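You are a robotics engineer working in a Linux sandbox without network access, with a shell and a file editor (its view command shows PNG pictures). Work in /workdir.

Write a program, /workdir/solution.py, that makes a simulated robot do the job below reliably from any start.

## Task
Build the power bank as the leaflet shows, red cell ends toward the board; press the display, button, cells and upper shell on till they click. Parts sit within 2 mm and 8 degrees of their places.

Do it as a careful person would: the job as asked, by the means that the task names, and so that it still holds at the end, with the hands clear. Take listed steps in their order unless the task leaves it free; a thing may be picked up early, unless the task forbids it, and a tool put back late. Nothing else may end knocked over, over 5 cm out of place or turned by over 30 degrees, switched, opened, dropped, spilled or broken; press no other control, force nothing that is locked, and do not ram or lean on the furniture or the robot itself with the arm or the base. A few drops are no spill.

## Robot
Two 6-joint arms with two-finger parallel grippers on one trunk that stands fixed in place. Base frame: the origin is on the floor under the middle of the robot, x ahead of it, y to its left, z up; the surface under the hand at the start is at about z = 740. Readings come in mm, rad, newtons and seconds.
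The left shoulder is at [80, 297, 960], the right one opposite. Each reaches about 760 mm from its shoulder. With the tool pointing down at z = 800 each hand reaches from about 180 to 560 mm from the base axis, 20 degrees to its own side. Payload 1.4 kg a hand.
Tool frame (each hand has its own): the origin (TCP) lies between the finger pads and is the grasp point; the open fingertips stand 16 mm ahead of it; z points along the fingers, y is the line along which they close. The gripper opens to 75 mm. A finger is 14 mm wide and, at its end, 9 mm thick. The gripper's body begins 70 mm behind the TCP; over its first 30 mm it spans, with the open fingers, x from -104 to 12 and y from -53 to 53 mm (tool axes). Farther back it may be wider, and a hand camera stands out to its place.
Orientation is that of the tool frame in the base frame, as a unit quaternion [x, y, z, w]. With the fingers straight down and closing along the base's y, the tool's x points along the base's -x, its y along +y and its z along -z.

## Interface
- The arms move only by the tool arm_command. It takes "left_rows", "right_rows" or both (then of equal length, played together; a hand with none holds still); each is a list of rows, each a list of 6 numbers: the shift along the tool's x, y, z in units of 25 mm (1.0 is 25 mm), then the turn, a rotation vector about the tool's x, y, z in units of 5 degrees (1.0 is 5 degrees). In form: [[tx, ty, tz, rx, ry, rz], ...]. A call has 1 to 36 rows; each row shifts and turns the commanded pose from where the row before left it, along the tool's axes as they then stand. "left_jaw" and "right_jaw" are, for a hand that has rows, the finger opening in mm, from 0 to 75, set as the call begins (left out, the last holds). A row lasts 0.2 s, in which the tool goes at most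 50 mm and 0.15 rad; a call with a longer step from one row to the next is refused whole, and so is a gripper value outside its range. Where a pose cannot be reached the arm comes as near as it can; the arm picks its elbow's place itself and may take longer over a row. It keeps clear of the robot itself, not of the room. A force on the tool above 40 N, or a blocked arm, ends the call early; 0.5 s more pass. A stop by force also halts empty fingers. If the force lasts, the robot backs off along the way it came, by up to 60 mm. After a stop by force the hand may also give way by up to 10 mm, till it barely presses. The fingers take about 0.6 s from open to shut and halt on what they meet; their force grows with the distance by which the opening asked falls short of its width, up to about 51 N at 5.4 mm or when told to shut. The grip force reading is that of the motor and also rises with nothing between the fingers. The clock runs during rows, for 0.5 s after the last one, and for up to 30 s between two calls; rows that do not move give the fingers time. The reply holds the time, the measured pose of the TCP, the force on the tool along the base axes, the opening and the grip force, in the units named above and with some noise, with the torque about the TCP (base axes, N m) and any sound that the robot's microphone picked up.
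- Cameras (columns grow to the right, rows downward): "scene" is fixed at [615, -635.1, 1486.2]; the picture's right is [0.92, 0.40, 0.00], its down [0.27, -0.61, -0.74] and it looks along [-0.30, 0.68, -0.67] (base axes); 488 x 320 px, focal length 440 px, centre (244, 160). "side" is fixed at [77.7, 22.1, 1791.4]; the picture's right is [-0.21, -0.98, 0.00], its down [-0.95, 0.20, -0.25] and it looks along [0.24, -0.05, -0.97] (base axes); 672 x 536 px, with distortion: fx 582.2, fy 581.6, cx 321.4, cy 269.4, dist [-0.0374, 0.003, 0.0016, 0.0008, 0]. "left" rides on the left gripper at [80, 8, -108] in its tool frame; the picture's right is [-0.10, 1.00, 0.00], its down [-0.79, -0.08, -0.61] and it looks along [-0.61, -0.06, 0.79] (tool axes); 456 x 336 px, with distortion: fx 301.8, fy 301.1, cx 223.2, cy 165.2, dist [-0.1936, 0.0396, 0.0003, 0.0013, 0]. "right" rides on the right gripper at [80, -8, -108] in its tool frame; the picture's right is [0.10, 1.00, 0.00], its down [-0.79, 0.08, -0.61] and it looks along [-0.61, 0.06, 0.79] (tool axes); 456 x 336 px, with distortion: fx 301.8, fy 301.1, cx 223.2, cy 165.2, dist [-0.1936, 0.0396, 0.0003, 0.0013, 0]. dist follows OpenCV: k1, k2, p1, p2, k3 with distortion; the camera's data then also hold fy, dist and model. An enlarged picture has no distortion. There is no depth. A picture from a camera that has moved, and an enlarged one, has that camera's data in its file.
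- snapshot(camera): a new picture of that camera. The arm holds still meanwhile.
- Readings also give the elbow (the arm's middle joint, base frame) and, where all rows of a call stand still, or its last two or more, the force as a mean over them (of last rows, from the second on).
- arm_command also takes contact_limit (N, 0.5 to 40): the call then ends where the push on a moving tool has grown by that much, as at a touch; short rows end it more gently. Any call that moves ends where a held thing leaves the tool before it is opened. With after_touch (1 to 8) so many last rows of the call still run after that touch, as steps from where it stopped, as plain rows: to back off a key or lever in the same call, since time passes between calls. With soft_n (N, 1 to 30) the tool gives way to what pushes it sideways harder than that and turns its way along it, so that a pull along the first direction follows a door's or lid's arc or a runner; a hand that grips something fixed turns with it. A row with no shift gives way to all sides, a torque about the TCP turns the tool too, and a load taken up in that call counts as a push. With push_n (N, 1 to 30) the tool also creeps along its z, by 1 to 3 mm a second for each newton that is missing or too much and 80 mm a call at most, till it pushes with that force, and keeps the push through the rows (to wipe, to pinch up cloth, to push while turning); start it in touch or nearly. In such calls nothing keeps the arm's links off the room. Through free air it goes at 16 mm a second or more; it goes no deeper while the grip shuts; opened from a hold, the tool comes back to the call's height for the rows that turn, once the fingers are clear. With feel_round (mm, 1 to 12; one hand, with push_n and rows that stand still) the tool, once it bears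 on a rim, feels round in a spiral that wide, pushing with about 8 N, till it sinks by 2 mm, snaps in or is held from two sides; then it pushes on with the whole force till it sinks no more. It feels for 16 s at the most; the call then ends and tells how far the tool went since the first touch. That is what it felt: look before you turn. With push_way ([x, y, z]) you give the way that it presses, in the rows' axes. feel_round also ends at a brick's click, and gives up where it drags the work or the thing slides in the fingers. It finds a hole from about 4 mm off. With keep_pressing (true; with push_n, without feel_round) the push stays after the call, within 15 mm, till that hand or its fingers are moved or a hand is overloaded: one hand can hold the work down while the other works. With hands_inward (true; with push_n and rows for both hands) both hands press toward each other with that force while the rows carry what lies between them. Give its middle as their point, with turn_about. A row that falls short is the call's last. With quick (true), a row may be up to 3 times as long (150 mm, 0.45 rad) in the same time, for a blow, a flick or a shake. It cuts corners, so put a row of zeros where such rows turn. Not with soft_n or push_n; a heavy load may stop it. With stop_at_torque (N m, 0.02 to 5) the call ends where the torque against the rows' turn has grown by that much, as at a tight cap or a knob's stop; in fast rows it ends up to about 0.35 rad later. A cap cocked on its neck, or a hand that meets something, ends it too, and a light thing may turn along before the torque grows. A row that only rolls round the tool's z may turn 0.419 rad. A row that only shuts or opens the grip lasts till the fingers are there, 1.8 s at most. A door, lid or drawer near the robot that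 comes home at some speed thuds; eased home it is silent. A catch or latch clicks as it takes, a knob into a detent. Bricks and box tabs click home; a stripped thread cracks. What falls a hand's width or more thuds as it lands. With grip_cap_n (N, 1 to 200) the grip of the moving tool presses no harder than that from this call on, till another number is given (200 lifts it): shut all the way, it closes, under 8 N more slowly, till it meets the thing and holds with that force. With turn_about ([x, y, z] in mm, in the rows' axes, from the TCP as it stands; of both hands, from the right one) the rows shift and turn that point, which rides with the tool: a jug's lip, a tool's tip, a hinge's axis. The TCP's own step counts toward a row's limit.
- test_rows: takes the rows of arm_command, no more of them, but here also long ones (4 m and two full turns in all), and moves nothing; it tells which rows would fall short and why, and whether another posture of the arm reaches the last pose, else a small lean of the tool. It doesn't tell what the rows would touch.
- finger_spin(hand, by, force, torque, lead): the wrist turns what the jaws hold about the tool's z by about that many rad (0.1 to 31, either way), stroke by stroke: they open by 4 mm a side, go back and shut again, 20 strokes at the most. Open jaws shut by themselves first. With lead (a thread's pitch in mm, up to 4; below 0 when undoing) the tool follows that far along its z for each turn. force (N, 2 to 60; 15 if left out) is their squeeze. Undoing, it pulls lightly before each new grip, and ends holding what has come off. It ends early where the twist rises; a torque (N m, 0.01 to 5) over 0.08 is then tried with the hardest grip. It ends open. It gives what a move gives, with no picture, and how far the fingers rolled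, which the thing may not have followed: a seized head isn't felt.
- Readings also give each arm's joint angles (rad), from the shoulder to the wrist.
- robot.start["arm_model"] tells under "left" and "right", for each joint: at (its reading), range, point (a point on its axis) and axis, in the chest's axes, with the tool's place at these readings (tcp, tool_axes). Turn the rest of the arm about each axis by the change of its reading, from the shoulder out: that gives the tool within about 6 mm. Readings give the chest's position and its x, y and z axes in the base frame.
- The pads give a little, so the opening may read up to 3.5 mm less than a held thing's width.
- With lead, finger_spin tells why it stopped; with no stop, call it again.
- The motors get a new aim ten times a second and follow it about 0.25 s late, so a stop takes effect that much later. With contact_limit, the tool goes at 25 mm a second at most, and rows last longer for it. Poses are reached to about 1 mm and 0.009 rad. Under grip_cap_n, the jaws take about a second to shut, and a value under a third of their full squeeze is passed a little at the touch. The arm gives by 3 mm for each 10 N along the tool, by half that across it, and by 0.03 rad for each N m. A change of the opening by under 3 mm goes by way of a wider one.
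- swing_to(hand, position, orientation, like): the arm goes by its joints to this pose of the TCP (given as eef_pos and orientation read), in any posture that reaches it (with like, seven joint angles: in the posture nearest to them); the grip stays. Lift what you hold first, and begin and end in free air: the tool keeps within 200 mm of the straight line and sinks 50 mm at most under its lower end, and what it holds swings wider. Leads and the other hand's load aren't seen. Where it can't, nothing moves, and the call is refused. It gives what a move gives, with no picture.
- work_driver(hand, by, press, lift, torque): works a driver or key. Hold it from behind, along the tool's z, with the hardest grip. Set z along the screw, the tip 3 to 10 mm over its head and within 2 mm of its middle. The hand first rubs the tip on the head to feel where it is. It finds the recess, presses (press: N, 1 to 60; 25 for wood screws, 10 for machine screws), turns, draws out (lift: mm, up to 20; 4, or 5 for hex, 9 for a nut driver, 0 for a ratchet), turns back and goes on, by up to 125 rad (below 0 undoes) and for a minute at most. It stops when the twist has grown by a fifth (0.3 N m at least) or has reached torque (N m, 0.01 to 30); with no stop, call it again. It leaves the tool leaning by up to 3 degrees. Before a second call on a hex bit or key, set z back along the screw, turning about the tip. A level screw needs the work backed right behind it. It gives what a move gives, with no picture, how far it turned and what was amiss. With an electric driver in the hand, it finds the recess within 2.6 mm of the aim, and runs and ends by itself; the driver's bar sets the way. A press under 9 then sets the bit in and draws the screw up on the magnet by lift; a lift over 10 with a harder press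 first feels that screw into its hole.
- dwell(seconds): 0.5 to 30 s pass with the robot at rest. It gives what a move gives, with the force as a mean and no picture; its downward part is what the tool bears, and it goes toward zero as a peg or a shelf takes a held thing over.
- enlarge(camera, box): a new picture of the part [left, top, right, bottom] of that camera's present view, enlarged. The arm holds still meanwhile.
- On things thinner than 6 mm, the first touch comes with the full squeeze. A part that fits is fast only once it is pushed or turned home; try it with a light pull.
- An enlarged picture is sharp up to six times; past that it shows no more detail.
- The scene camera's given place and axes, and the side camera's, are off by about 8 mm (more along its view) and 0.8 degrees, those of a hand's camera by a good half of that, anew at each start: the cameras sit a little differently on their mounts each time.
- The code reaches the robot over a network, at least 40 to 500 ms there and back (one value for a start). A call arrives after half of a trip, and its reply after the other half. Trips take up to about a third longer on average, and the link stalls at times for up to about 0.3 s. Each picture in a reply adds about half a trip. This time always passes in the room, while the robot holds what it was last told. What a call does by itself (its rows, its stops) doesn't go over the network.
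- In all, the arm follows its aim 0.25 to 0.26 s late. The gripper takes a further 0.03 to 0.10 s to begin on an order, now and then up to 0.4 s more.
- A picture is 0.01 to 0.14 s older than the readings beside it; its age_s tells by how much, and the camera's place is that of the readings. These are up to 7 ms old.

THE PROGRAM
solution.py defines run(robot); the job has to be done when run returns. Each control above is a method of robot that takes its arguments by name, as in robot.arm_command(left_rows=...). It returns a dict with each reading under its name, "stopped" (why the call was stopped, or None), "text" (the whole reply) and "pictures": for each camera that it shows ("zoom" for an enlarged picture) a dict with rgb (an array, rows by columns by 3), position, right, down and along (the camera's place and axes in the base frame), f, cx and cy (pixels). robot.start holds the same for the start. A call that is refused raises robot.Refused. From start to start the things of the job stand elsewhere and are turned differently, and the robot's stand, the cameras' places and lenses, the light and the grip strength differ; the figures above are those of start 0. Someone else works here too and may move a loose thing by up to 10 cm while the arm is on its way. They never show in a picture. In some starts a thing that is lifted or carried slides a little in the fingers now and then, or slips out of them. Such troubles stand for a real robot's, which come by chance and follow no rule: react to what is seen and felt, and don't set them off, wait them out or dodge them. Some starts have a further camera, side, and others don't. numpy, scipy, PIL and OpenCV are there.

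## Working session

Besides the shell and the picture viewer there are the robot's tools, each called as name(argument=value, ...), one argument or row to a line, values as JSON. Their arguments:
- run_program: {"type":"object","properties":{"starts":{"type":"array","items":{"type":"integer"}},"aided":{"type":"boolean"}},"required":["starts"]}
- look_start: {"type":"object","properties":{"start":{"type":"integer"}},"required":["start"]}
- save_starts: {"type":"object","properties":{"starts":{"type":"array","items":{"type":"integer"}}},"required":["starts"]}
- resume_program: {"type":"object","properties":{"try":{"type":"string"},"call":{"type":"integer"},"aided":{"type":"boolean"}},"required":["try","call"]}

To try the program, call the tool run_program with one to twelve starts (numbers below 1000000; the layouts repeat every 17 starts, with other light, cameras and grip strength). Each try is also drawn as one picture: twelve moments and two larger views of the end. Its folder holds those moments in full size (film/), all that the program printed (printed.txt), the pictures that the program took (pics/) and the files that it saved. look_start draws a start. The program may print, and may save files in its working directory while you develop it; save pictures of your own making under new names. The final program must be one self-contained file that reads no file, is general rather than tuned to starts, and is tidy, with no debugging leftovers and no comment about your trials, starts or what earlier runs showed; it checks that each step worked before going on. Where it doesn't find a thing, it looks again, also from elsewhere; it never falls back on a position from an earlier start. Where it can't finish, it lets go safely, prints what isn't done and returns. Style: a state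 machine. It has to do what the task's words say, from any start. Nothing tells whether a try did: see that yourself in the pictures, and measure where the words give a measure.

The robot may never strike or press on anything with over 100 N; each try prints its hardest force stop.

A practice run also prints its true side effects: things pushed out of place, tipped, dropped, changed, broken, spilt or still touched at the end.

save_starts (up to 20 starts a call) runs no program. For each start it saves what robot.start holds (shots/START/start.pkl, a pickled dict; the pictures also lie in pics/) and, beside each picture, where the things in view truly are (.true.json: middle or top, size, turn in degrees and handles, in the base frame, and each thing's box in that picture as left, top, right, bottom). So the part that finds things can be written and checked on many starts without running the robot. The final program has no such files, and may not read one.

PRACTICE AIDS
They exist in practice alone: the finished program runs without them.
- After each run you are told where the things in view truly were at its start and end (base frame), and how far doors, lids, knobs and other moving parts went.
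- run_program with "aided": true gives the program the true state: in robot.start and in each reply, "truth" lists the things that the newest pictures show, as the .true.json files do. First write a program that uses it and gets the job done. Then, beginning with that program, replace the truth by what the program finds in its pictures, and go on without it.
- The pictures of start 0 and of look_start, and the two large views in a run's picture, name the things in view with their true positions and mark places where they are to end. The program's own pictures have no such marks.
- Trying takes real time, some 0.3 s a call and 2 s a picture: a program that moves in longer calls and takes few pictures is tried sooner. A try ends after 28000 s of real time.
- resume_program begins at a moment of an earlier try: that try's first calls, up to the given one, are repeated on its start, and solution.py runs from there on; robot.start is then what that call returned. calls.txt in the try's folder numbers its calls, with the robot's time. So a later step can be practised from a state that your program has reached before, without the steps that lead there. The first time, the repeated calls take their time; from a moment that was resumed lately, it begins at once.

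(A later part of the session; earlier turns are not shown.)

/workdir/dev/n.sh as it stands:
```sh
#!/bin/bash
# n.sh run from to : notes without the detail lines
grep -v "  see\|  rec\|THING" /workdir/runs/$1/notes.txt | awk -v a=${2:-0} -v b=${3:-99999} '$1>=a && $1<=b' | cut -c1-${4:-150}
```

```bash
cd /workdir; ls; ls tries 2>/dev/null | tail -20; wc -l src/*.py
```

```text
dev
mont.py
pics
runs
shots
snaps
solution.py
src
start0
tmp
   103 src/10_geom.py
    96 src/20_shapes.py
    76 src/22_models.py
   111 src/23_kinds.py
    36 src/25_palette.py
   246 src/30_vision.py
    74 src/40_belief.py
   277 src/50_arm.py
   207 src/60_world.py
   260 src/65_search.py
   149 src/70_room.py
   234 src/80_plan.py
   439 src/90_job.py
  2308 total
```

```bash
cd /workdir; python3 dev/s.py '032_start183*' | cut -c1-220 | head -120
```

```text
== 032_start183 , as the board was not found. Still to be fitted: board, display, button, cell, cell, cell, cell, upper shell.
123 torc R0 2: a3 g(-1,-1,1) a4 D0(-2.6,-1.6) c-2 I=0.69 
163 cont R1 2: a1 g(-0,0,-0) a1 D-0(0.7,-1.7) c-0 I=0.61 
187 boar R17~ 18: <None ["right hand would fall short: row 20, 24 (row 20: the> <None ["right hand would fall short: row 20, 22, 24 (row 20:> <None ["right hand would fall short: row 20, 22, 24 (row 20:> <None ["right ha
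195 boar R31~ 22: a1 ?boa 
203 boar R31~ 26: ?boa 
209 boar R33~ 81: ?boa 
231 boar R33~ 85: ?boa 
279 boar R31~ 87: <None ["right hand out of reach, approached as far as the arm> <None ["right hand out of reach, approached as far as the arm> 
286 boar R33~ 88: ?boa 
298 boar R33~ 91: ?boa
```

```bash
cd /workdir; ls runs | tail -15; ls runs/032_start183* | head -30; bash dev/n.sh 032_start183 170 330 260
```

```text
031_start14
031_start2
031_start9
032_start183
032_start186
032_start187
032_start188
032_start191
032_start192
032_start193
032_start194
032_start195
032_start197
032_start198
032_start202
calls.txt
film
film.png
log.pkl
m008_1_low.jpg
m009_2_low.jpg
m010_3_low.jpg
m011_4_low.jpg
m012_5_low.jpg
m013_6_low.jpg
m014_7_low.jpg
m015_8_low.jpg
m017_9_boa.jpg
m018_10_boa.jpg
m019_11_boa.jpg
m020_12_boa.jpg
m021_13_boa.jpg
m023_14_cel.jpg
m024_15_cel.jpg
m025_16_cel.jpg
m026_17_cel.jpg
m027_18_cel.jpg
m028_19_con.jpg
m029_20_con.jpg
m030_21_con.jpg
m031_22_con.jpg
m032_23_con.jpg
m033_24_but.jpg
m034_25_but.jpg
m040_26_low.jpg
171 at grip [-0.2 0.5 -0.2 | 0.0 0.3 0.0]
172 width 4.30
174 in hand [0.1, 1.2, 0.5] [-0.2, -0.0, 0.1] 1.50
180 in hand [0.1, 1.2, 0.5] [-0.3, 0.0, 0.1] 1.50
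180 align 0 0.51 [0.6 0.1 2.2 | 0.3 -0.4 -0.1]
182 down -0.36 [0.7 -1.7 1.1 | 0.4 -0.5 0.4] 1.60 False
183 caught? True [0.7 -1.7 -0.5 | 0.3 -0.6 0.4] -0.38
187 INSPECT contact bar 0.61 [0.2 0.3 -0.4 | -0.6 -0.0 0.7] False
187 MOVE board right 17 False 17.67
188 REPLY None ["right hand would fall short: row 20, 24 (row 20: the arm would meet the robot's body; short by 8.0 mm and 0.105 rad; no clear posture reaches the last"]
189 REPLY None ["right hand would fall short: row 20, 22, 24 (row 20: the arm would meet the robot's body; short by 14.0 mm and 0.052 rad; no clear posture reaches the"]
190 REPLY None ["right hand would fall short: row 20, 22, 24 (row 20: the arm would meet the robot's body; short by 23.0 mm and 0.105 rad; no clear posture reaches the"]
191 REPLY None ["right hand would fall short: row 22, 26 (row 22: the arm would meet the robot's body; short by 14.0 mm and 0.035 rad; no clear posture reaches the las"]
192 REPLY None ["right hand would fall short: row 21, 23, 25 (row 21: the arm would meet the robot's body; short by 17.0 mm and 0.052 rad; no clear posture reaches the"]
193 REPLY None ["right hand would fall short: row 22, 26 (row 22: the arm would meet the robot's body; short by 15.0 mm and 0.035 rad; no clear posture reaches the las"]
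195 MOVE board right 31 False 22.32
201 align 0 4.31 [3.8 1.4 1.0 | -0.3 1.1 0.0]
203 UNSEEN board 0.00 0 [-0.0 0.0 0.0 | -0.0 0.0 0.0]
203 MOVE board right 31 False 25.55
207 UNSEEN board 0.01 2 [11.5 -0.2 0.1 | -0.0 -0.0 4.5]
209 MOVE board right 33 False 81.23
213 UNSEEN board 0.03 5 [1.3 0.3 -0.0 | 0.0 -0.0 -0.3]
231 MOVE board right 33 False 85.14
235 UNSEEN board 0.05 8 [0.2 -0.5 -0.1 | -0.0 -0.0 -0.0]
279 MOVE board right 31 False 86.93
284 REPLY None ["right hand out of reach, approached as far as the arm can: row 1 (row 1: the arm would meet the robot's body; short by 10.0 mm and 0.035 rad)"]
285 REPLY None ["right hand out of reach, approached as far as the arm can: row 1 (row 1: the arm would meet the robot's body; short by 3.0 mm and 0.0 rad)"]
286 MOVE board right 33 False 88.29
290 UNSEEN board 0.23 39 [1.8 -1.0 -0.2 | -0.1 -0.2 -0.2]
298 MOVE board right 33 False 91.07
302 UNSEEN board 0.25 44 [0.1 -2.7 -0.5 | -0.3 -0.4 -0.7]
```

```bash
cd /workdir; cat src/90_job.py
```

```text
# ---------------------------------------------------------------------------
# The job, as a state machine: each state is a method that returns the next one
# ---------------------------------------------------------------------------

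GENTLE_FORCE, GRIP_FORCE = 5.0, 20.0
SEAT_TOLERANCE = 1.5
PARK, PARK_LEAN = (300, 295, 1160), 48 * DEG
# Rounds of poses from which the left hand looks over the bench: position, yaw and lean. The right hand mirrors them.
SURVEYS = ((((220, 110, 980), 40, 8), ((260, 170, 1000), 0, -6), ((390, 170, 1000), 0, 0), ((465, 150, 1000), 0, 16)),
           (((240, 290, 980), -25, 6), ((220, 100, 970), 45, 8), ((310, 130, 980), 45, 10), ((470, 160, 990), 15, 18)),
           (((200, 230, 940), 0, -8), ((260, 20, 970), -40, 14), ((380, 190, 970), 45, 14), ((390, 190, 960), 25, 12)),
           (((290, 40, 970), -25, -8), ((270, 280, 970), 15, -8), ((410, 270, 980), 10, 6), ((430, 30, 980), -20, 8)))
# Where a part does not go in, it is tried so many mm off along the tool's x and y.
NUDGES = ((0, 0), (0, 0), (1, 0), (-1, 0), (0, 0.8), (0, -0.8), (2, 0), (-2, 0))


def parked(arm):
    return hand_pose(np.multiply(PARK, (1, arm.sign, 1)), 0, PARK_LEAN)


class NoWay(Blocked):
    """A move was not begun, as the arm could not have followed it."""


class Dropped(Exception):
    """The part has left the fingers."""


class Job:
    def __init__(self, robot):
        self.robot, self.world, self.room = robot, World(robot), Room()
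        self.finder, self.planner = Finder(self.world), Planner(self.world, self.room)
        self.shell, self.seated = self.world.shell, self.world.seated
        self.busy = None        # the arm that is out over the bench
        self.move = None
        self.tries = Counter()
        self.trouble = None

    def run(self):
        state = self.start
        while state is not None:
            try:
                state = state()
            except (Blocked, Dropped, self.robot.Refused) as trouble:
                print(f"Interrupted: {trouble}")
                stops, state = self.count("stop", 0.5 if isinstance(trouble, NoWay) else 1), self.recover
                if stops >= 12:
                    self.trouble = "the arms are stopped again and again"
                if stops >= 18:
                    break
        left = ", ".join(kind.name for kind, _ in STEPS[len(self.seated):])
        print(f"Not done, as {self.trouble}. Still to be fitted: {left}." if left else "The power bank is built.")

    # -- Helpers --------------------------------------------------------------

    def count(self, what, weight=1):
        """Counts a try of something in the present step; gives the number of tries before it."""
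        self.tries[len(self.seated), what] += weight
        return self.tries[len(self.seated), what] - weight

    def stop(self, reason):
        self.trouble = reason
        return self.finish

    def holding(self):
        return self.move is not None and self.move.thing.carrier is self.move.arm

    def slipped(self):
        return self.holding() and self.move.arm.width < (2 if self.move.grasp.rough else self.move.width - 2.5)

    def missing(self):
        """The kinds to be sought: at first all that lack a part, then only those that the step cannot do without."""
        if self.tries[len(self.seated), "survey"] <= (1 if self.seated else 2):
            return [thing.kind for thing in self.world.things if not thing.known]
        return [kind for kind in (LOWER, STEPS[len(self.seated)][0]) if not any(t.known for t in self.world.loose(kind))]

    def unconfirmed(self):
        kinds = {LOWER, UPPER} & {LOWER, STEPS[len(self.seated)][0]}
        return [thing for thing in self.world.riders(None) if thing.kind in kinds and not thing.confirmed]

    def seat(self, height=0.0):
        return self.shell.pose() @ shift(z=height) @ STEPS[len(self.seated)][1]

    def hand_for(self, T):
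        """The pose of the hand that holds its part at T."""
        return T @ inv(self.move.thing.node.value)

    def tips_at(self, point):
        """The pose of the hand, turned as it held its part, with the fingertips at a point given in the seat's frame."""
        return self.seat() @ pose(point, self.move.grasp.G[:3, :3]) @ shift(*-FINGERTIP)

    def grip_pose(self, lift=0.0):
        """The hand's pose for the planned grasp, or so far over it."""
        thing, grasp = self.move.thing, self.move.grasp
        return shift(z=lift) @ workable((thing.pose() @ grasp.G)[None], grasp.width, thing.points()[:, 2].min())[0][0]

    def park(self):
        if self.busy is not None:
            self.travel(self.busy, parked(self.busy))
        self.busy = None

    def travel(self, arm, goal, width=None, onward=None):
        """Brings a hand to a goal, from which it may have to go on to another pose, and opens it."""
        if self.busy is not arm:
            self.park()
        self.busy, arm.trim = arm, arm.trim / 2
        ways = ([arm.aim(T) for T in route] for route in self.planner.routes(arm, goal))
        way = next((way for way in ways if arm.can_follow(way, onward)), None)
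        if way is None:
            self.planner.failures.append((arm, goal if onward is None else onward, 10))
            raise NoWay(f"the {arm.side} arm finds no way")
        arm.send(way + way[-1:], **({} if width is None else {arm.side + "_jaw": float(min(width, OPEN))}))
        with contextlib.suppress(self.robot.Refused):
            arm.swing(goal)

    def look_from(self, arm, view):
        self.travel(arm, view, None if self.world.riders(arm) else OPEN)
        picture = arm.picture()
        if not arm.knows_fingers and not self.world.riders(arm):
            self.world.find_fingers(arm, picture)
            tips = apply(arm.pose(), box(0, (0, 6), both(42), (-14, 16))[1])
            arm.knows_fingers = self.world.find_fingers(arm, arm.picture(tips, 3))
        self.room.add(arm, picture)
        self.finder.spot(arm, picture)

    def align(self, wanted, look, points, tolerance):
        """Settles the hand on the pose wanted() till, after look(), these points of the hand are near enough."""
        arm = self.move.arm
        for attempt in range(12):
            if not arm.gets_to(wanted()):
                return False
            arm.settle(wanted())
            if not look():
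                return False
            error = np.linalg.norm((apply(arm.pose(), points) - apply(wanted(), points))[:, :2], axis=1).max()
            note("align", attempt, error, twist(inv(wanted()) @ arm.pose()))
            if error > 15 and attempt > 1:
                return False
            arm.retrim(1.0 if error > 3 else max(1 / (1 + 0.7 * attempt), 0.35))
            if error < tolerance * (1 + attempt / 6):
                return True
        return False

    def release_height(self):
        """How far over its seat the part has to be let go, for the fingertips to clear what is in the shell."""
        across = self.move.arm.width / 2 + np.arange(1, FINGER_THICKNESS + 1.5)
        tips = [FINGERTIP + (x, y, 0) for x in np.linspace(*both(FINGER_WIDTH / 2), 15) for y in (*across, *-across)]
        tips = apply(inv(self.shell.pose()) @ self.hand_for(self.seat()), tips)
        sky = tips[0] + 1e5 * Z
        sunk = (1 - self.world.whole_shape(self.shell).cast(sky, tips - sky)[0].min()) * 1e5
        return max(self.move.thing.kind.release, sunk)

    def see_load(self, picture=None):
        """Feels and looks whether the part is still held as it was; tells whether it can go into the shell so."""
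        thing, arm, grasp = self.move.thing, self.move.arm, self.move.grasp
        if self.slipped():
            raise Dropped(f"the {thing.kind.name} slipped out")
        seen = picture is not None and self.world.measure(arm, thing, picture, 6)
        if not (seen or self.world.see(arm, thing) or self.world.see(arm, thing, 16)):
            return False
        slid = apply(inv(thing.node.value), FINGERTIP) - apply(grasp.G, FINGERTIP)
        note("in hand", slid, rotvec(thing.node.value @ grasp.G) / DEG, self.release_height() if self.move.direct else "")
        return (self.move.direct and np.abs(slid).max() < 6 and slid[2] < 2.5
                and np.linalg.norm(rotvec(thing.node.value @ grasp.G)) < 0.3 and self.release_height() < thing.kind.entry - 2.5)

    def see_load_and_seat(self):
        thing, arm = self.move.thing, self.move.arm
        around = apply(self.seat(), box(0, both(32), both(32), (0, 10))[1])
        picture = arm.picture(np.vstack([around, thing.points()]), 6)
        return self.see_load(picture) and self.world.measure(arm, self.shell, picture, 9)

    def caught(self, height):
        """Feels and looks whether the part has been held back, or tipped in the fingers, on its way down to a height."""
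        thing, arm, held = self.move.thing, self.move.arm, self.move.thing.node.value
        if (inv(self.seat(height)) @ thing.pose())[2, 3] > 2.5:
            return True
        if not (self.world.see(arm, thing) or self.world.see(arm, thing, 16)):
            return False
        corners = thing.kind.shape.corners
        proud = (apply(thing.pose(), corners) - apply(self.seat(height), corners))[:, 2].max()
        note("caught?", True, twist(inv(self.seat(height)) @ thing.pose()), proud)
        return proud > 5 or thing.kind is CELL and angle_between(held[:3, 0], thing.node.value[:3, 0]) > 1.8 * DEG

    def let_go(self, play):
        thing, arm = self.move.thing, self.move.arm
        arm.jaws(arm.width + 1 + 2 * play)
        thing.hand_to(None)
        thing.loosen(2, 0.1, 1)
        self.rise()

    def rise(self):
        """Lifts the empty fingers straight out and clear of all things, then opens them to clear the view."""
        arm = self.move.arm
        arm.lift_to(arm.pose()[2, 3] + max(self.planner.clearance().lift(arm.pose(), OPEN), 16))
        arm.jaws(OPEN)

    def shun(self):
        """Makes the next plans avoid the pose in which the hand is."""
        self.planner.failures.append((self.busy, self.busy.pose(), 3))
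        return self.choose

    # -- States ---------------------------------------------------------------

    def start(self):
        for arm in self.world.arms:
            self.busy = arm
            arm.swing(parked(arm))
        self.busy = None
        return self.survey

    def survey(self):
        """Looks over the whole bench; later, where there are leads and elsewhere, till what is missing has been found."""
        first, number = not self.room.drawn, self.count("survey")
        if number > 2 * len(SURVEYS):
            return self.stop(f"the {self.missing()[0].name} was not found")
        views = [] if first else [self.planner.view_of(place) for place in self.finder.best_leads(self.missing())]
        views += [(arm, hand_pose(np.multiply(position, (1, arm.sign, 1)), yaw * arm.sign * DEG, lean * DEG))
                  for arm in sorted(self.world.arms, key=lambda arm: arm is not self.busy)
                  for position, yaw, lean in SURVEYS[number % len(SURVEYS)]]
        for arm, view in views:
            if first or self.missing() and self.planner.clearance().cost(arm, view[None], OPEN)[0] < HOPELESS / 2:
                with contextlib.suppress(NoWay):
                    self.look_from(arm, view)
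        self.room.draw([thing for thing in self.world.riders(None) if not self.seated and number < 3])
        return self.choose

    def study(self):
        """Makes sure which way a shell lies, from where all of it shows."""
        thing = self.unconfirmed()[0]
        arm, view = self.planner.view_of(thing.middle())
        self.travel(arm, view, None if self.world.riders(arm) else OPEN)
        self.finder.confirm(arm, thing)
        return self.choose if thing.confirmed else self.shun

    def choose(self):
        steps = STEPS[len(self.seated):]
        if not steps:
            return self.finish
        if self.missing() or not self.room.drawn:
            return self.survey
        if self.unconfirmed() and self.count("study") < 6:
            return self.study
        if self.holding():
            return self.carry
        kind = steps[0][0]
        if self.count("plan") > 30:
            return self.stop(f"the {kind.name} did not go in")
        things = [thing for thing in self.world.loose(kind) if thing.known]
        strays = self.world.lying_on(self.shell)
        self.move = self.planner.plan([thing for thing in things if thing in strays] or things, steps)
        if strays and strays[0].kind is not kind and self.count("stray") < 3:
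            self.move = self.planner.removal(strays[0], steps)
        awkward = self.planner.shell_costs(self.shell.pose()[None], steps)[0]
        if awkward > AWKWARD and not strays and self.count("shift") < 4:
            better = self.planner.plan([self.shell], steps)
            if better.cost < min(4 * awkward, HOPELESS / 2):
                self.move = better
        thing = self.move.thing
        note("MOVE", thing.kind.name, self.move.arm.side, "r" if self.move.grasp.rough else thing.kind.grasps.index(self.move.grasp), self.move.direct, self.move.cost)
        if self.move.cost > HOPELESS:
            return self.stop(f"the {kind.name} is out of reach")
        alike = inv(thing.pose()) @ self.move.origin
        self.world.belief.assign(thing.node, lambda: thing.node.value @ alike)
        return self.approach

    def approach(self):
        thing, arm, planned = self.move.thing, self.move.arm, self.grip_pose()
        width = self.move.grasp.width + 36
        self.move.hover = self.planner.clearance().lift(planned, width)
        self.travel(arm, self.grip_pose(self.move.hover) @ shift(z=-33), width, planned)
        if not self.finder.confirm(arm, thing):
            return self.shun if self.count("doubt") else self.choose
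        return self.grip if arm.gets_to(self.grip_pose()) and distance(planned, self.grip_pose()) < 10 else self.choose

    def grip(self):
        thing, arm, grasp = self.move.thing, self.move.arm, self.move.grasp
        tolerance = 2.0 if grasp.rough else 1.4
        if not self.align(lambda: self.grip_pose(self.move.hover), lambda: self.world.see(arm, thing), [FINGERTIP], tolerance):
            return self.shun
        arm.jaws(grasp.width + self.planner.clearance(thing).play(self.grip_pose(), grasp.width))
        left = arm.lower_to(self.grip_pose()[2, 3])
        note("at grip", twist(inv(self.grip_pose()) @ arm.pose()))
        for force in (GENTLE_FORCE, GRIP_FORCE)[not grasp.rough:] if left < 3 else ():
            arm.jaws(0, force)
        note("width", arm.width)
        if not (2 if grasp.rough else grasp.width - 3.5) < arm.width < grasp.width + 1.5:
            arm.jaws(max(grasp.width, arm.width) + 9)
            thing.loosen(3, 0.15, 0.5)
            self.rise()
            return self.shun
        self.move.width = arm.width
        thing.grip(arm, grasp)
        arm.lift_to(arm.pose()[2, 3] + max(self.move.hover, 20))
        return self.carry

    def carry(self):
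        """Brings the part over its seat, if it can go in as it is held."""
        thing, arm = self.move.thing, self.move.arm
        if not (self.see_load() and self.count("carry") < 12
                and self.planner.can_seat(arm, self.hand_for(self.seat()), self.move.grasp.width)):
            return self.set_aside
        over = self.hand_for(self.seat(thing.kind.entry + 35)) @ shift(y=40 * (thing.kind is UPPER))
        self.travel(arm, over, onward=self.hand_for(self.seat()))
        if not self.world.see(arm, self.shell, 10):
            self.finder.lose(arm, self.shell)
            return self.choose
        return self.insert

    def set_aside(self):
        """Sets the part down on bare bench, to take it anew."""
        thing, arm = self.move.thing, self.move.arm
        self.room.draw([])
        place = self.planner.place_for(self.move, STEPS[len(self.seated):])

        def down(height=0.0):
            T = workable(self.hand_for(place)[None], self.move.grasp.width, BENCH_TOP)[0][0]
            points = np.vstack([apply(thing.node.value, thing.kind.shape.points), TIP_CORNERS])
            return shift(z=BENCH_TOP + height - apply(T, points)[:, 2].min()) @ T

        self.travel(arm, down(40), onward=down())
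        self.see_load()
        arm.settle(down(14))
        arm.retrim()
        arm.lower_to(down(-1)[2, 3])
        self.let_go(6)
        if self.trouble:
            return self.finish
        thing.rest(Ground())
        self.finder.confirm(arm, thing)
        note("set aside", thing.known, twist(inv(place) @ thing.pose()))
        return self.choose

    def insert(self):
        thing, arm, kind = self.move.thing, self.move.arm, self.move.thing.kind
        nudge = shift(*NUDGES[self.tries[len(self.seated), "miss"] % len(NUDGES)])
        corners = apply(thing.node.value, kind.shape.corners)
        # A cell keeps a little away from the bar, whose edge would catch it; the rib at its other end guides it.
        shy = shift(x=0.6 * np.sign(STEPS[len(self.seated)][1][0, 3]) * (kind is CELL))

        def over(aside=0.0):
            return self.hand_for(self.seat(kind.entry + HOVER) @ shy) @ nudge @ shift(y=aside)

        if kind is UPPER:
            # It hides the lower shell, so the hand lines up beside it and goes the rest of the way by its readings.
            aligned = (self.align(lambda: over(32), self.see_load_and_seat, corners, 2.5)
                       and self.align(over, self.see_load, corners, 1.0))
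        else:
            aligned = self.align(over, self.see_load_and_seat, corners, 0.7)
        if not aligned:
            return self.carry
        arm.clicked, release = False, self.release_height()
        left = arm.lower_to(self.hand_for(self.seat(release))[2, 3])
        note("down", left, twist(inv(self.seat()) @ thing.pose()), arm.push, arm.clicked)
        if kind.click and not kind.release:
            arm.press(min(kind.click, 15), self.hand_for(self.seat(-3))[2, 3])
            note("pressed", twist(inv(self.seat()) @ thing.pose()), arm.clicked)
        if not arm.clicked and self.caught(release):
            arm.move_by((kind.entry + HOVER) * Z, 4)
            if self.count("miss") % 5 < 4:
                return self.insert
            self.shun()
            return self.set_aside
        self.let_go(kind.play)
        return self.inspect

    def inspect(self):
        thing, arm, kind = self.move.thing, self.move.arm, self.move.thing.kind
        seat = STEPS[len(self.seated)][1]
        error = self.world.seat_error(arm, thing, seat)
        note("INSPECT", kind.name, error, twist(inv(seat) @ thing.node.value), arm.clicked)
        if arm.clicked if kind.click else error < SEAT_TOLERANCE:
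            thing.put(seat, self.shell, np.zeros(6))
            self.seated[len(self.seated)] = thing
            return self.choose
        if kind is CELL and error < 18 and abs(thing.pose()[2, 0]) > 6 * DEG and self.count("push") % 6 < 5:
            return self.push
        if error < 6 and self.count("press") % 4 < 2 + (kind is CELL):
            return self.press
        thing.hand_to(None)
        if error == math.inf:
            self.finder.lose(arm, thing)
        return self.choose

    def press(self):
        """Presses on the part with the fingertips."""
        thing, arm, kind = self.move.thing, self.move.arm, self.move.thing.kind
        top = np.array([*apply(self.move.grasp.G, FINGERTIP)[:2], kind.shape.high[2]])
        T = self.tips_at(top) @ shift(x=-5 * (self.move.grasp.G[2, 2] > -0.99))
        proud = max(apply(thing.pose(), top)[2] - apply(self.seat(), top)[2], 0)
        arm.jaws(6 if kind in (CELL, UPPER) else 1)
        if self.align(lambda: shift(z=proud + HOVER) @ T, lambda: True, [FINGERTIP], 1.0):
            arm.lower_to(T[2, 3] + 1)
            arm.press(kind.click or 7, T[2, 3] - 4)
        note("fingertips", twist(inv(T) @ arm.pose()), arm.clicked)
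        self.rise()
        return self.inspect

    def push(self):
        """Pushes on the end at which a cell is propped up, along its length, so that it drops."""
        arm, outward = self.move.arm, np.sign(self.move.thing.pose()[2, 0]) * X
        T = self.tips_at((CELL.shape.high[0] + 22) * outward + (CELL.shape.high[2] + HOVER) * Z)
        T = shift(z=FINGER_WIDTH / 2 * abs(T[2, 0])) @ T
        way = self.seat()[:3, :3] @ -outward
        arm.jaws(1)
        if self.align(lambda: shift(z=HOVER) @ T, lambda: True, [FINGERTIP], 1.5):
            arm.lower_to(T[2, 3])
            arm.move_by(22 * way)
            note("pushed", twist(inv(T) @ arm.pose()), arm.push)
            arm.move_by(-12 * way)
        self.rise()
        arm.move_by(40 * way, 8)
        return self.inspect

    def recover(self):
        arm, dropped = self.busy, self.slipped()
        if dropped:
            self.move.thing.hand_to(None)
        if arm is not None:
            if not dropped:
                self.shun()
            arm.back_off()
        if dropped:
            arm.jaws(OPEN)
            self.finder.lose(arm, self.move.thing)
        elif self.holding():
            self.move.direct = False
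        return self.finish if self.trouble else self.choose

    def finish(self):
        if self.holding():
            if self.count("finish") < 3:
                return self.set_aside
            self.move.arm.lower_to(self.move.arm.pose()[2, 3] - self.move.thing.points()[:, 2].min() + BENCH_TOP)
            self.let_go(6)
        self.park()


def run(robot):
    Job(robot).run()
```

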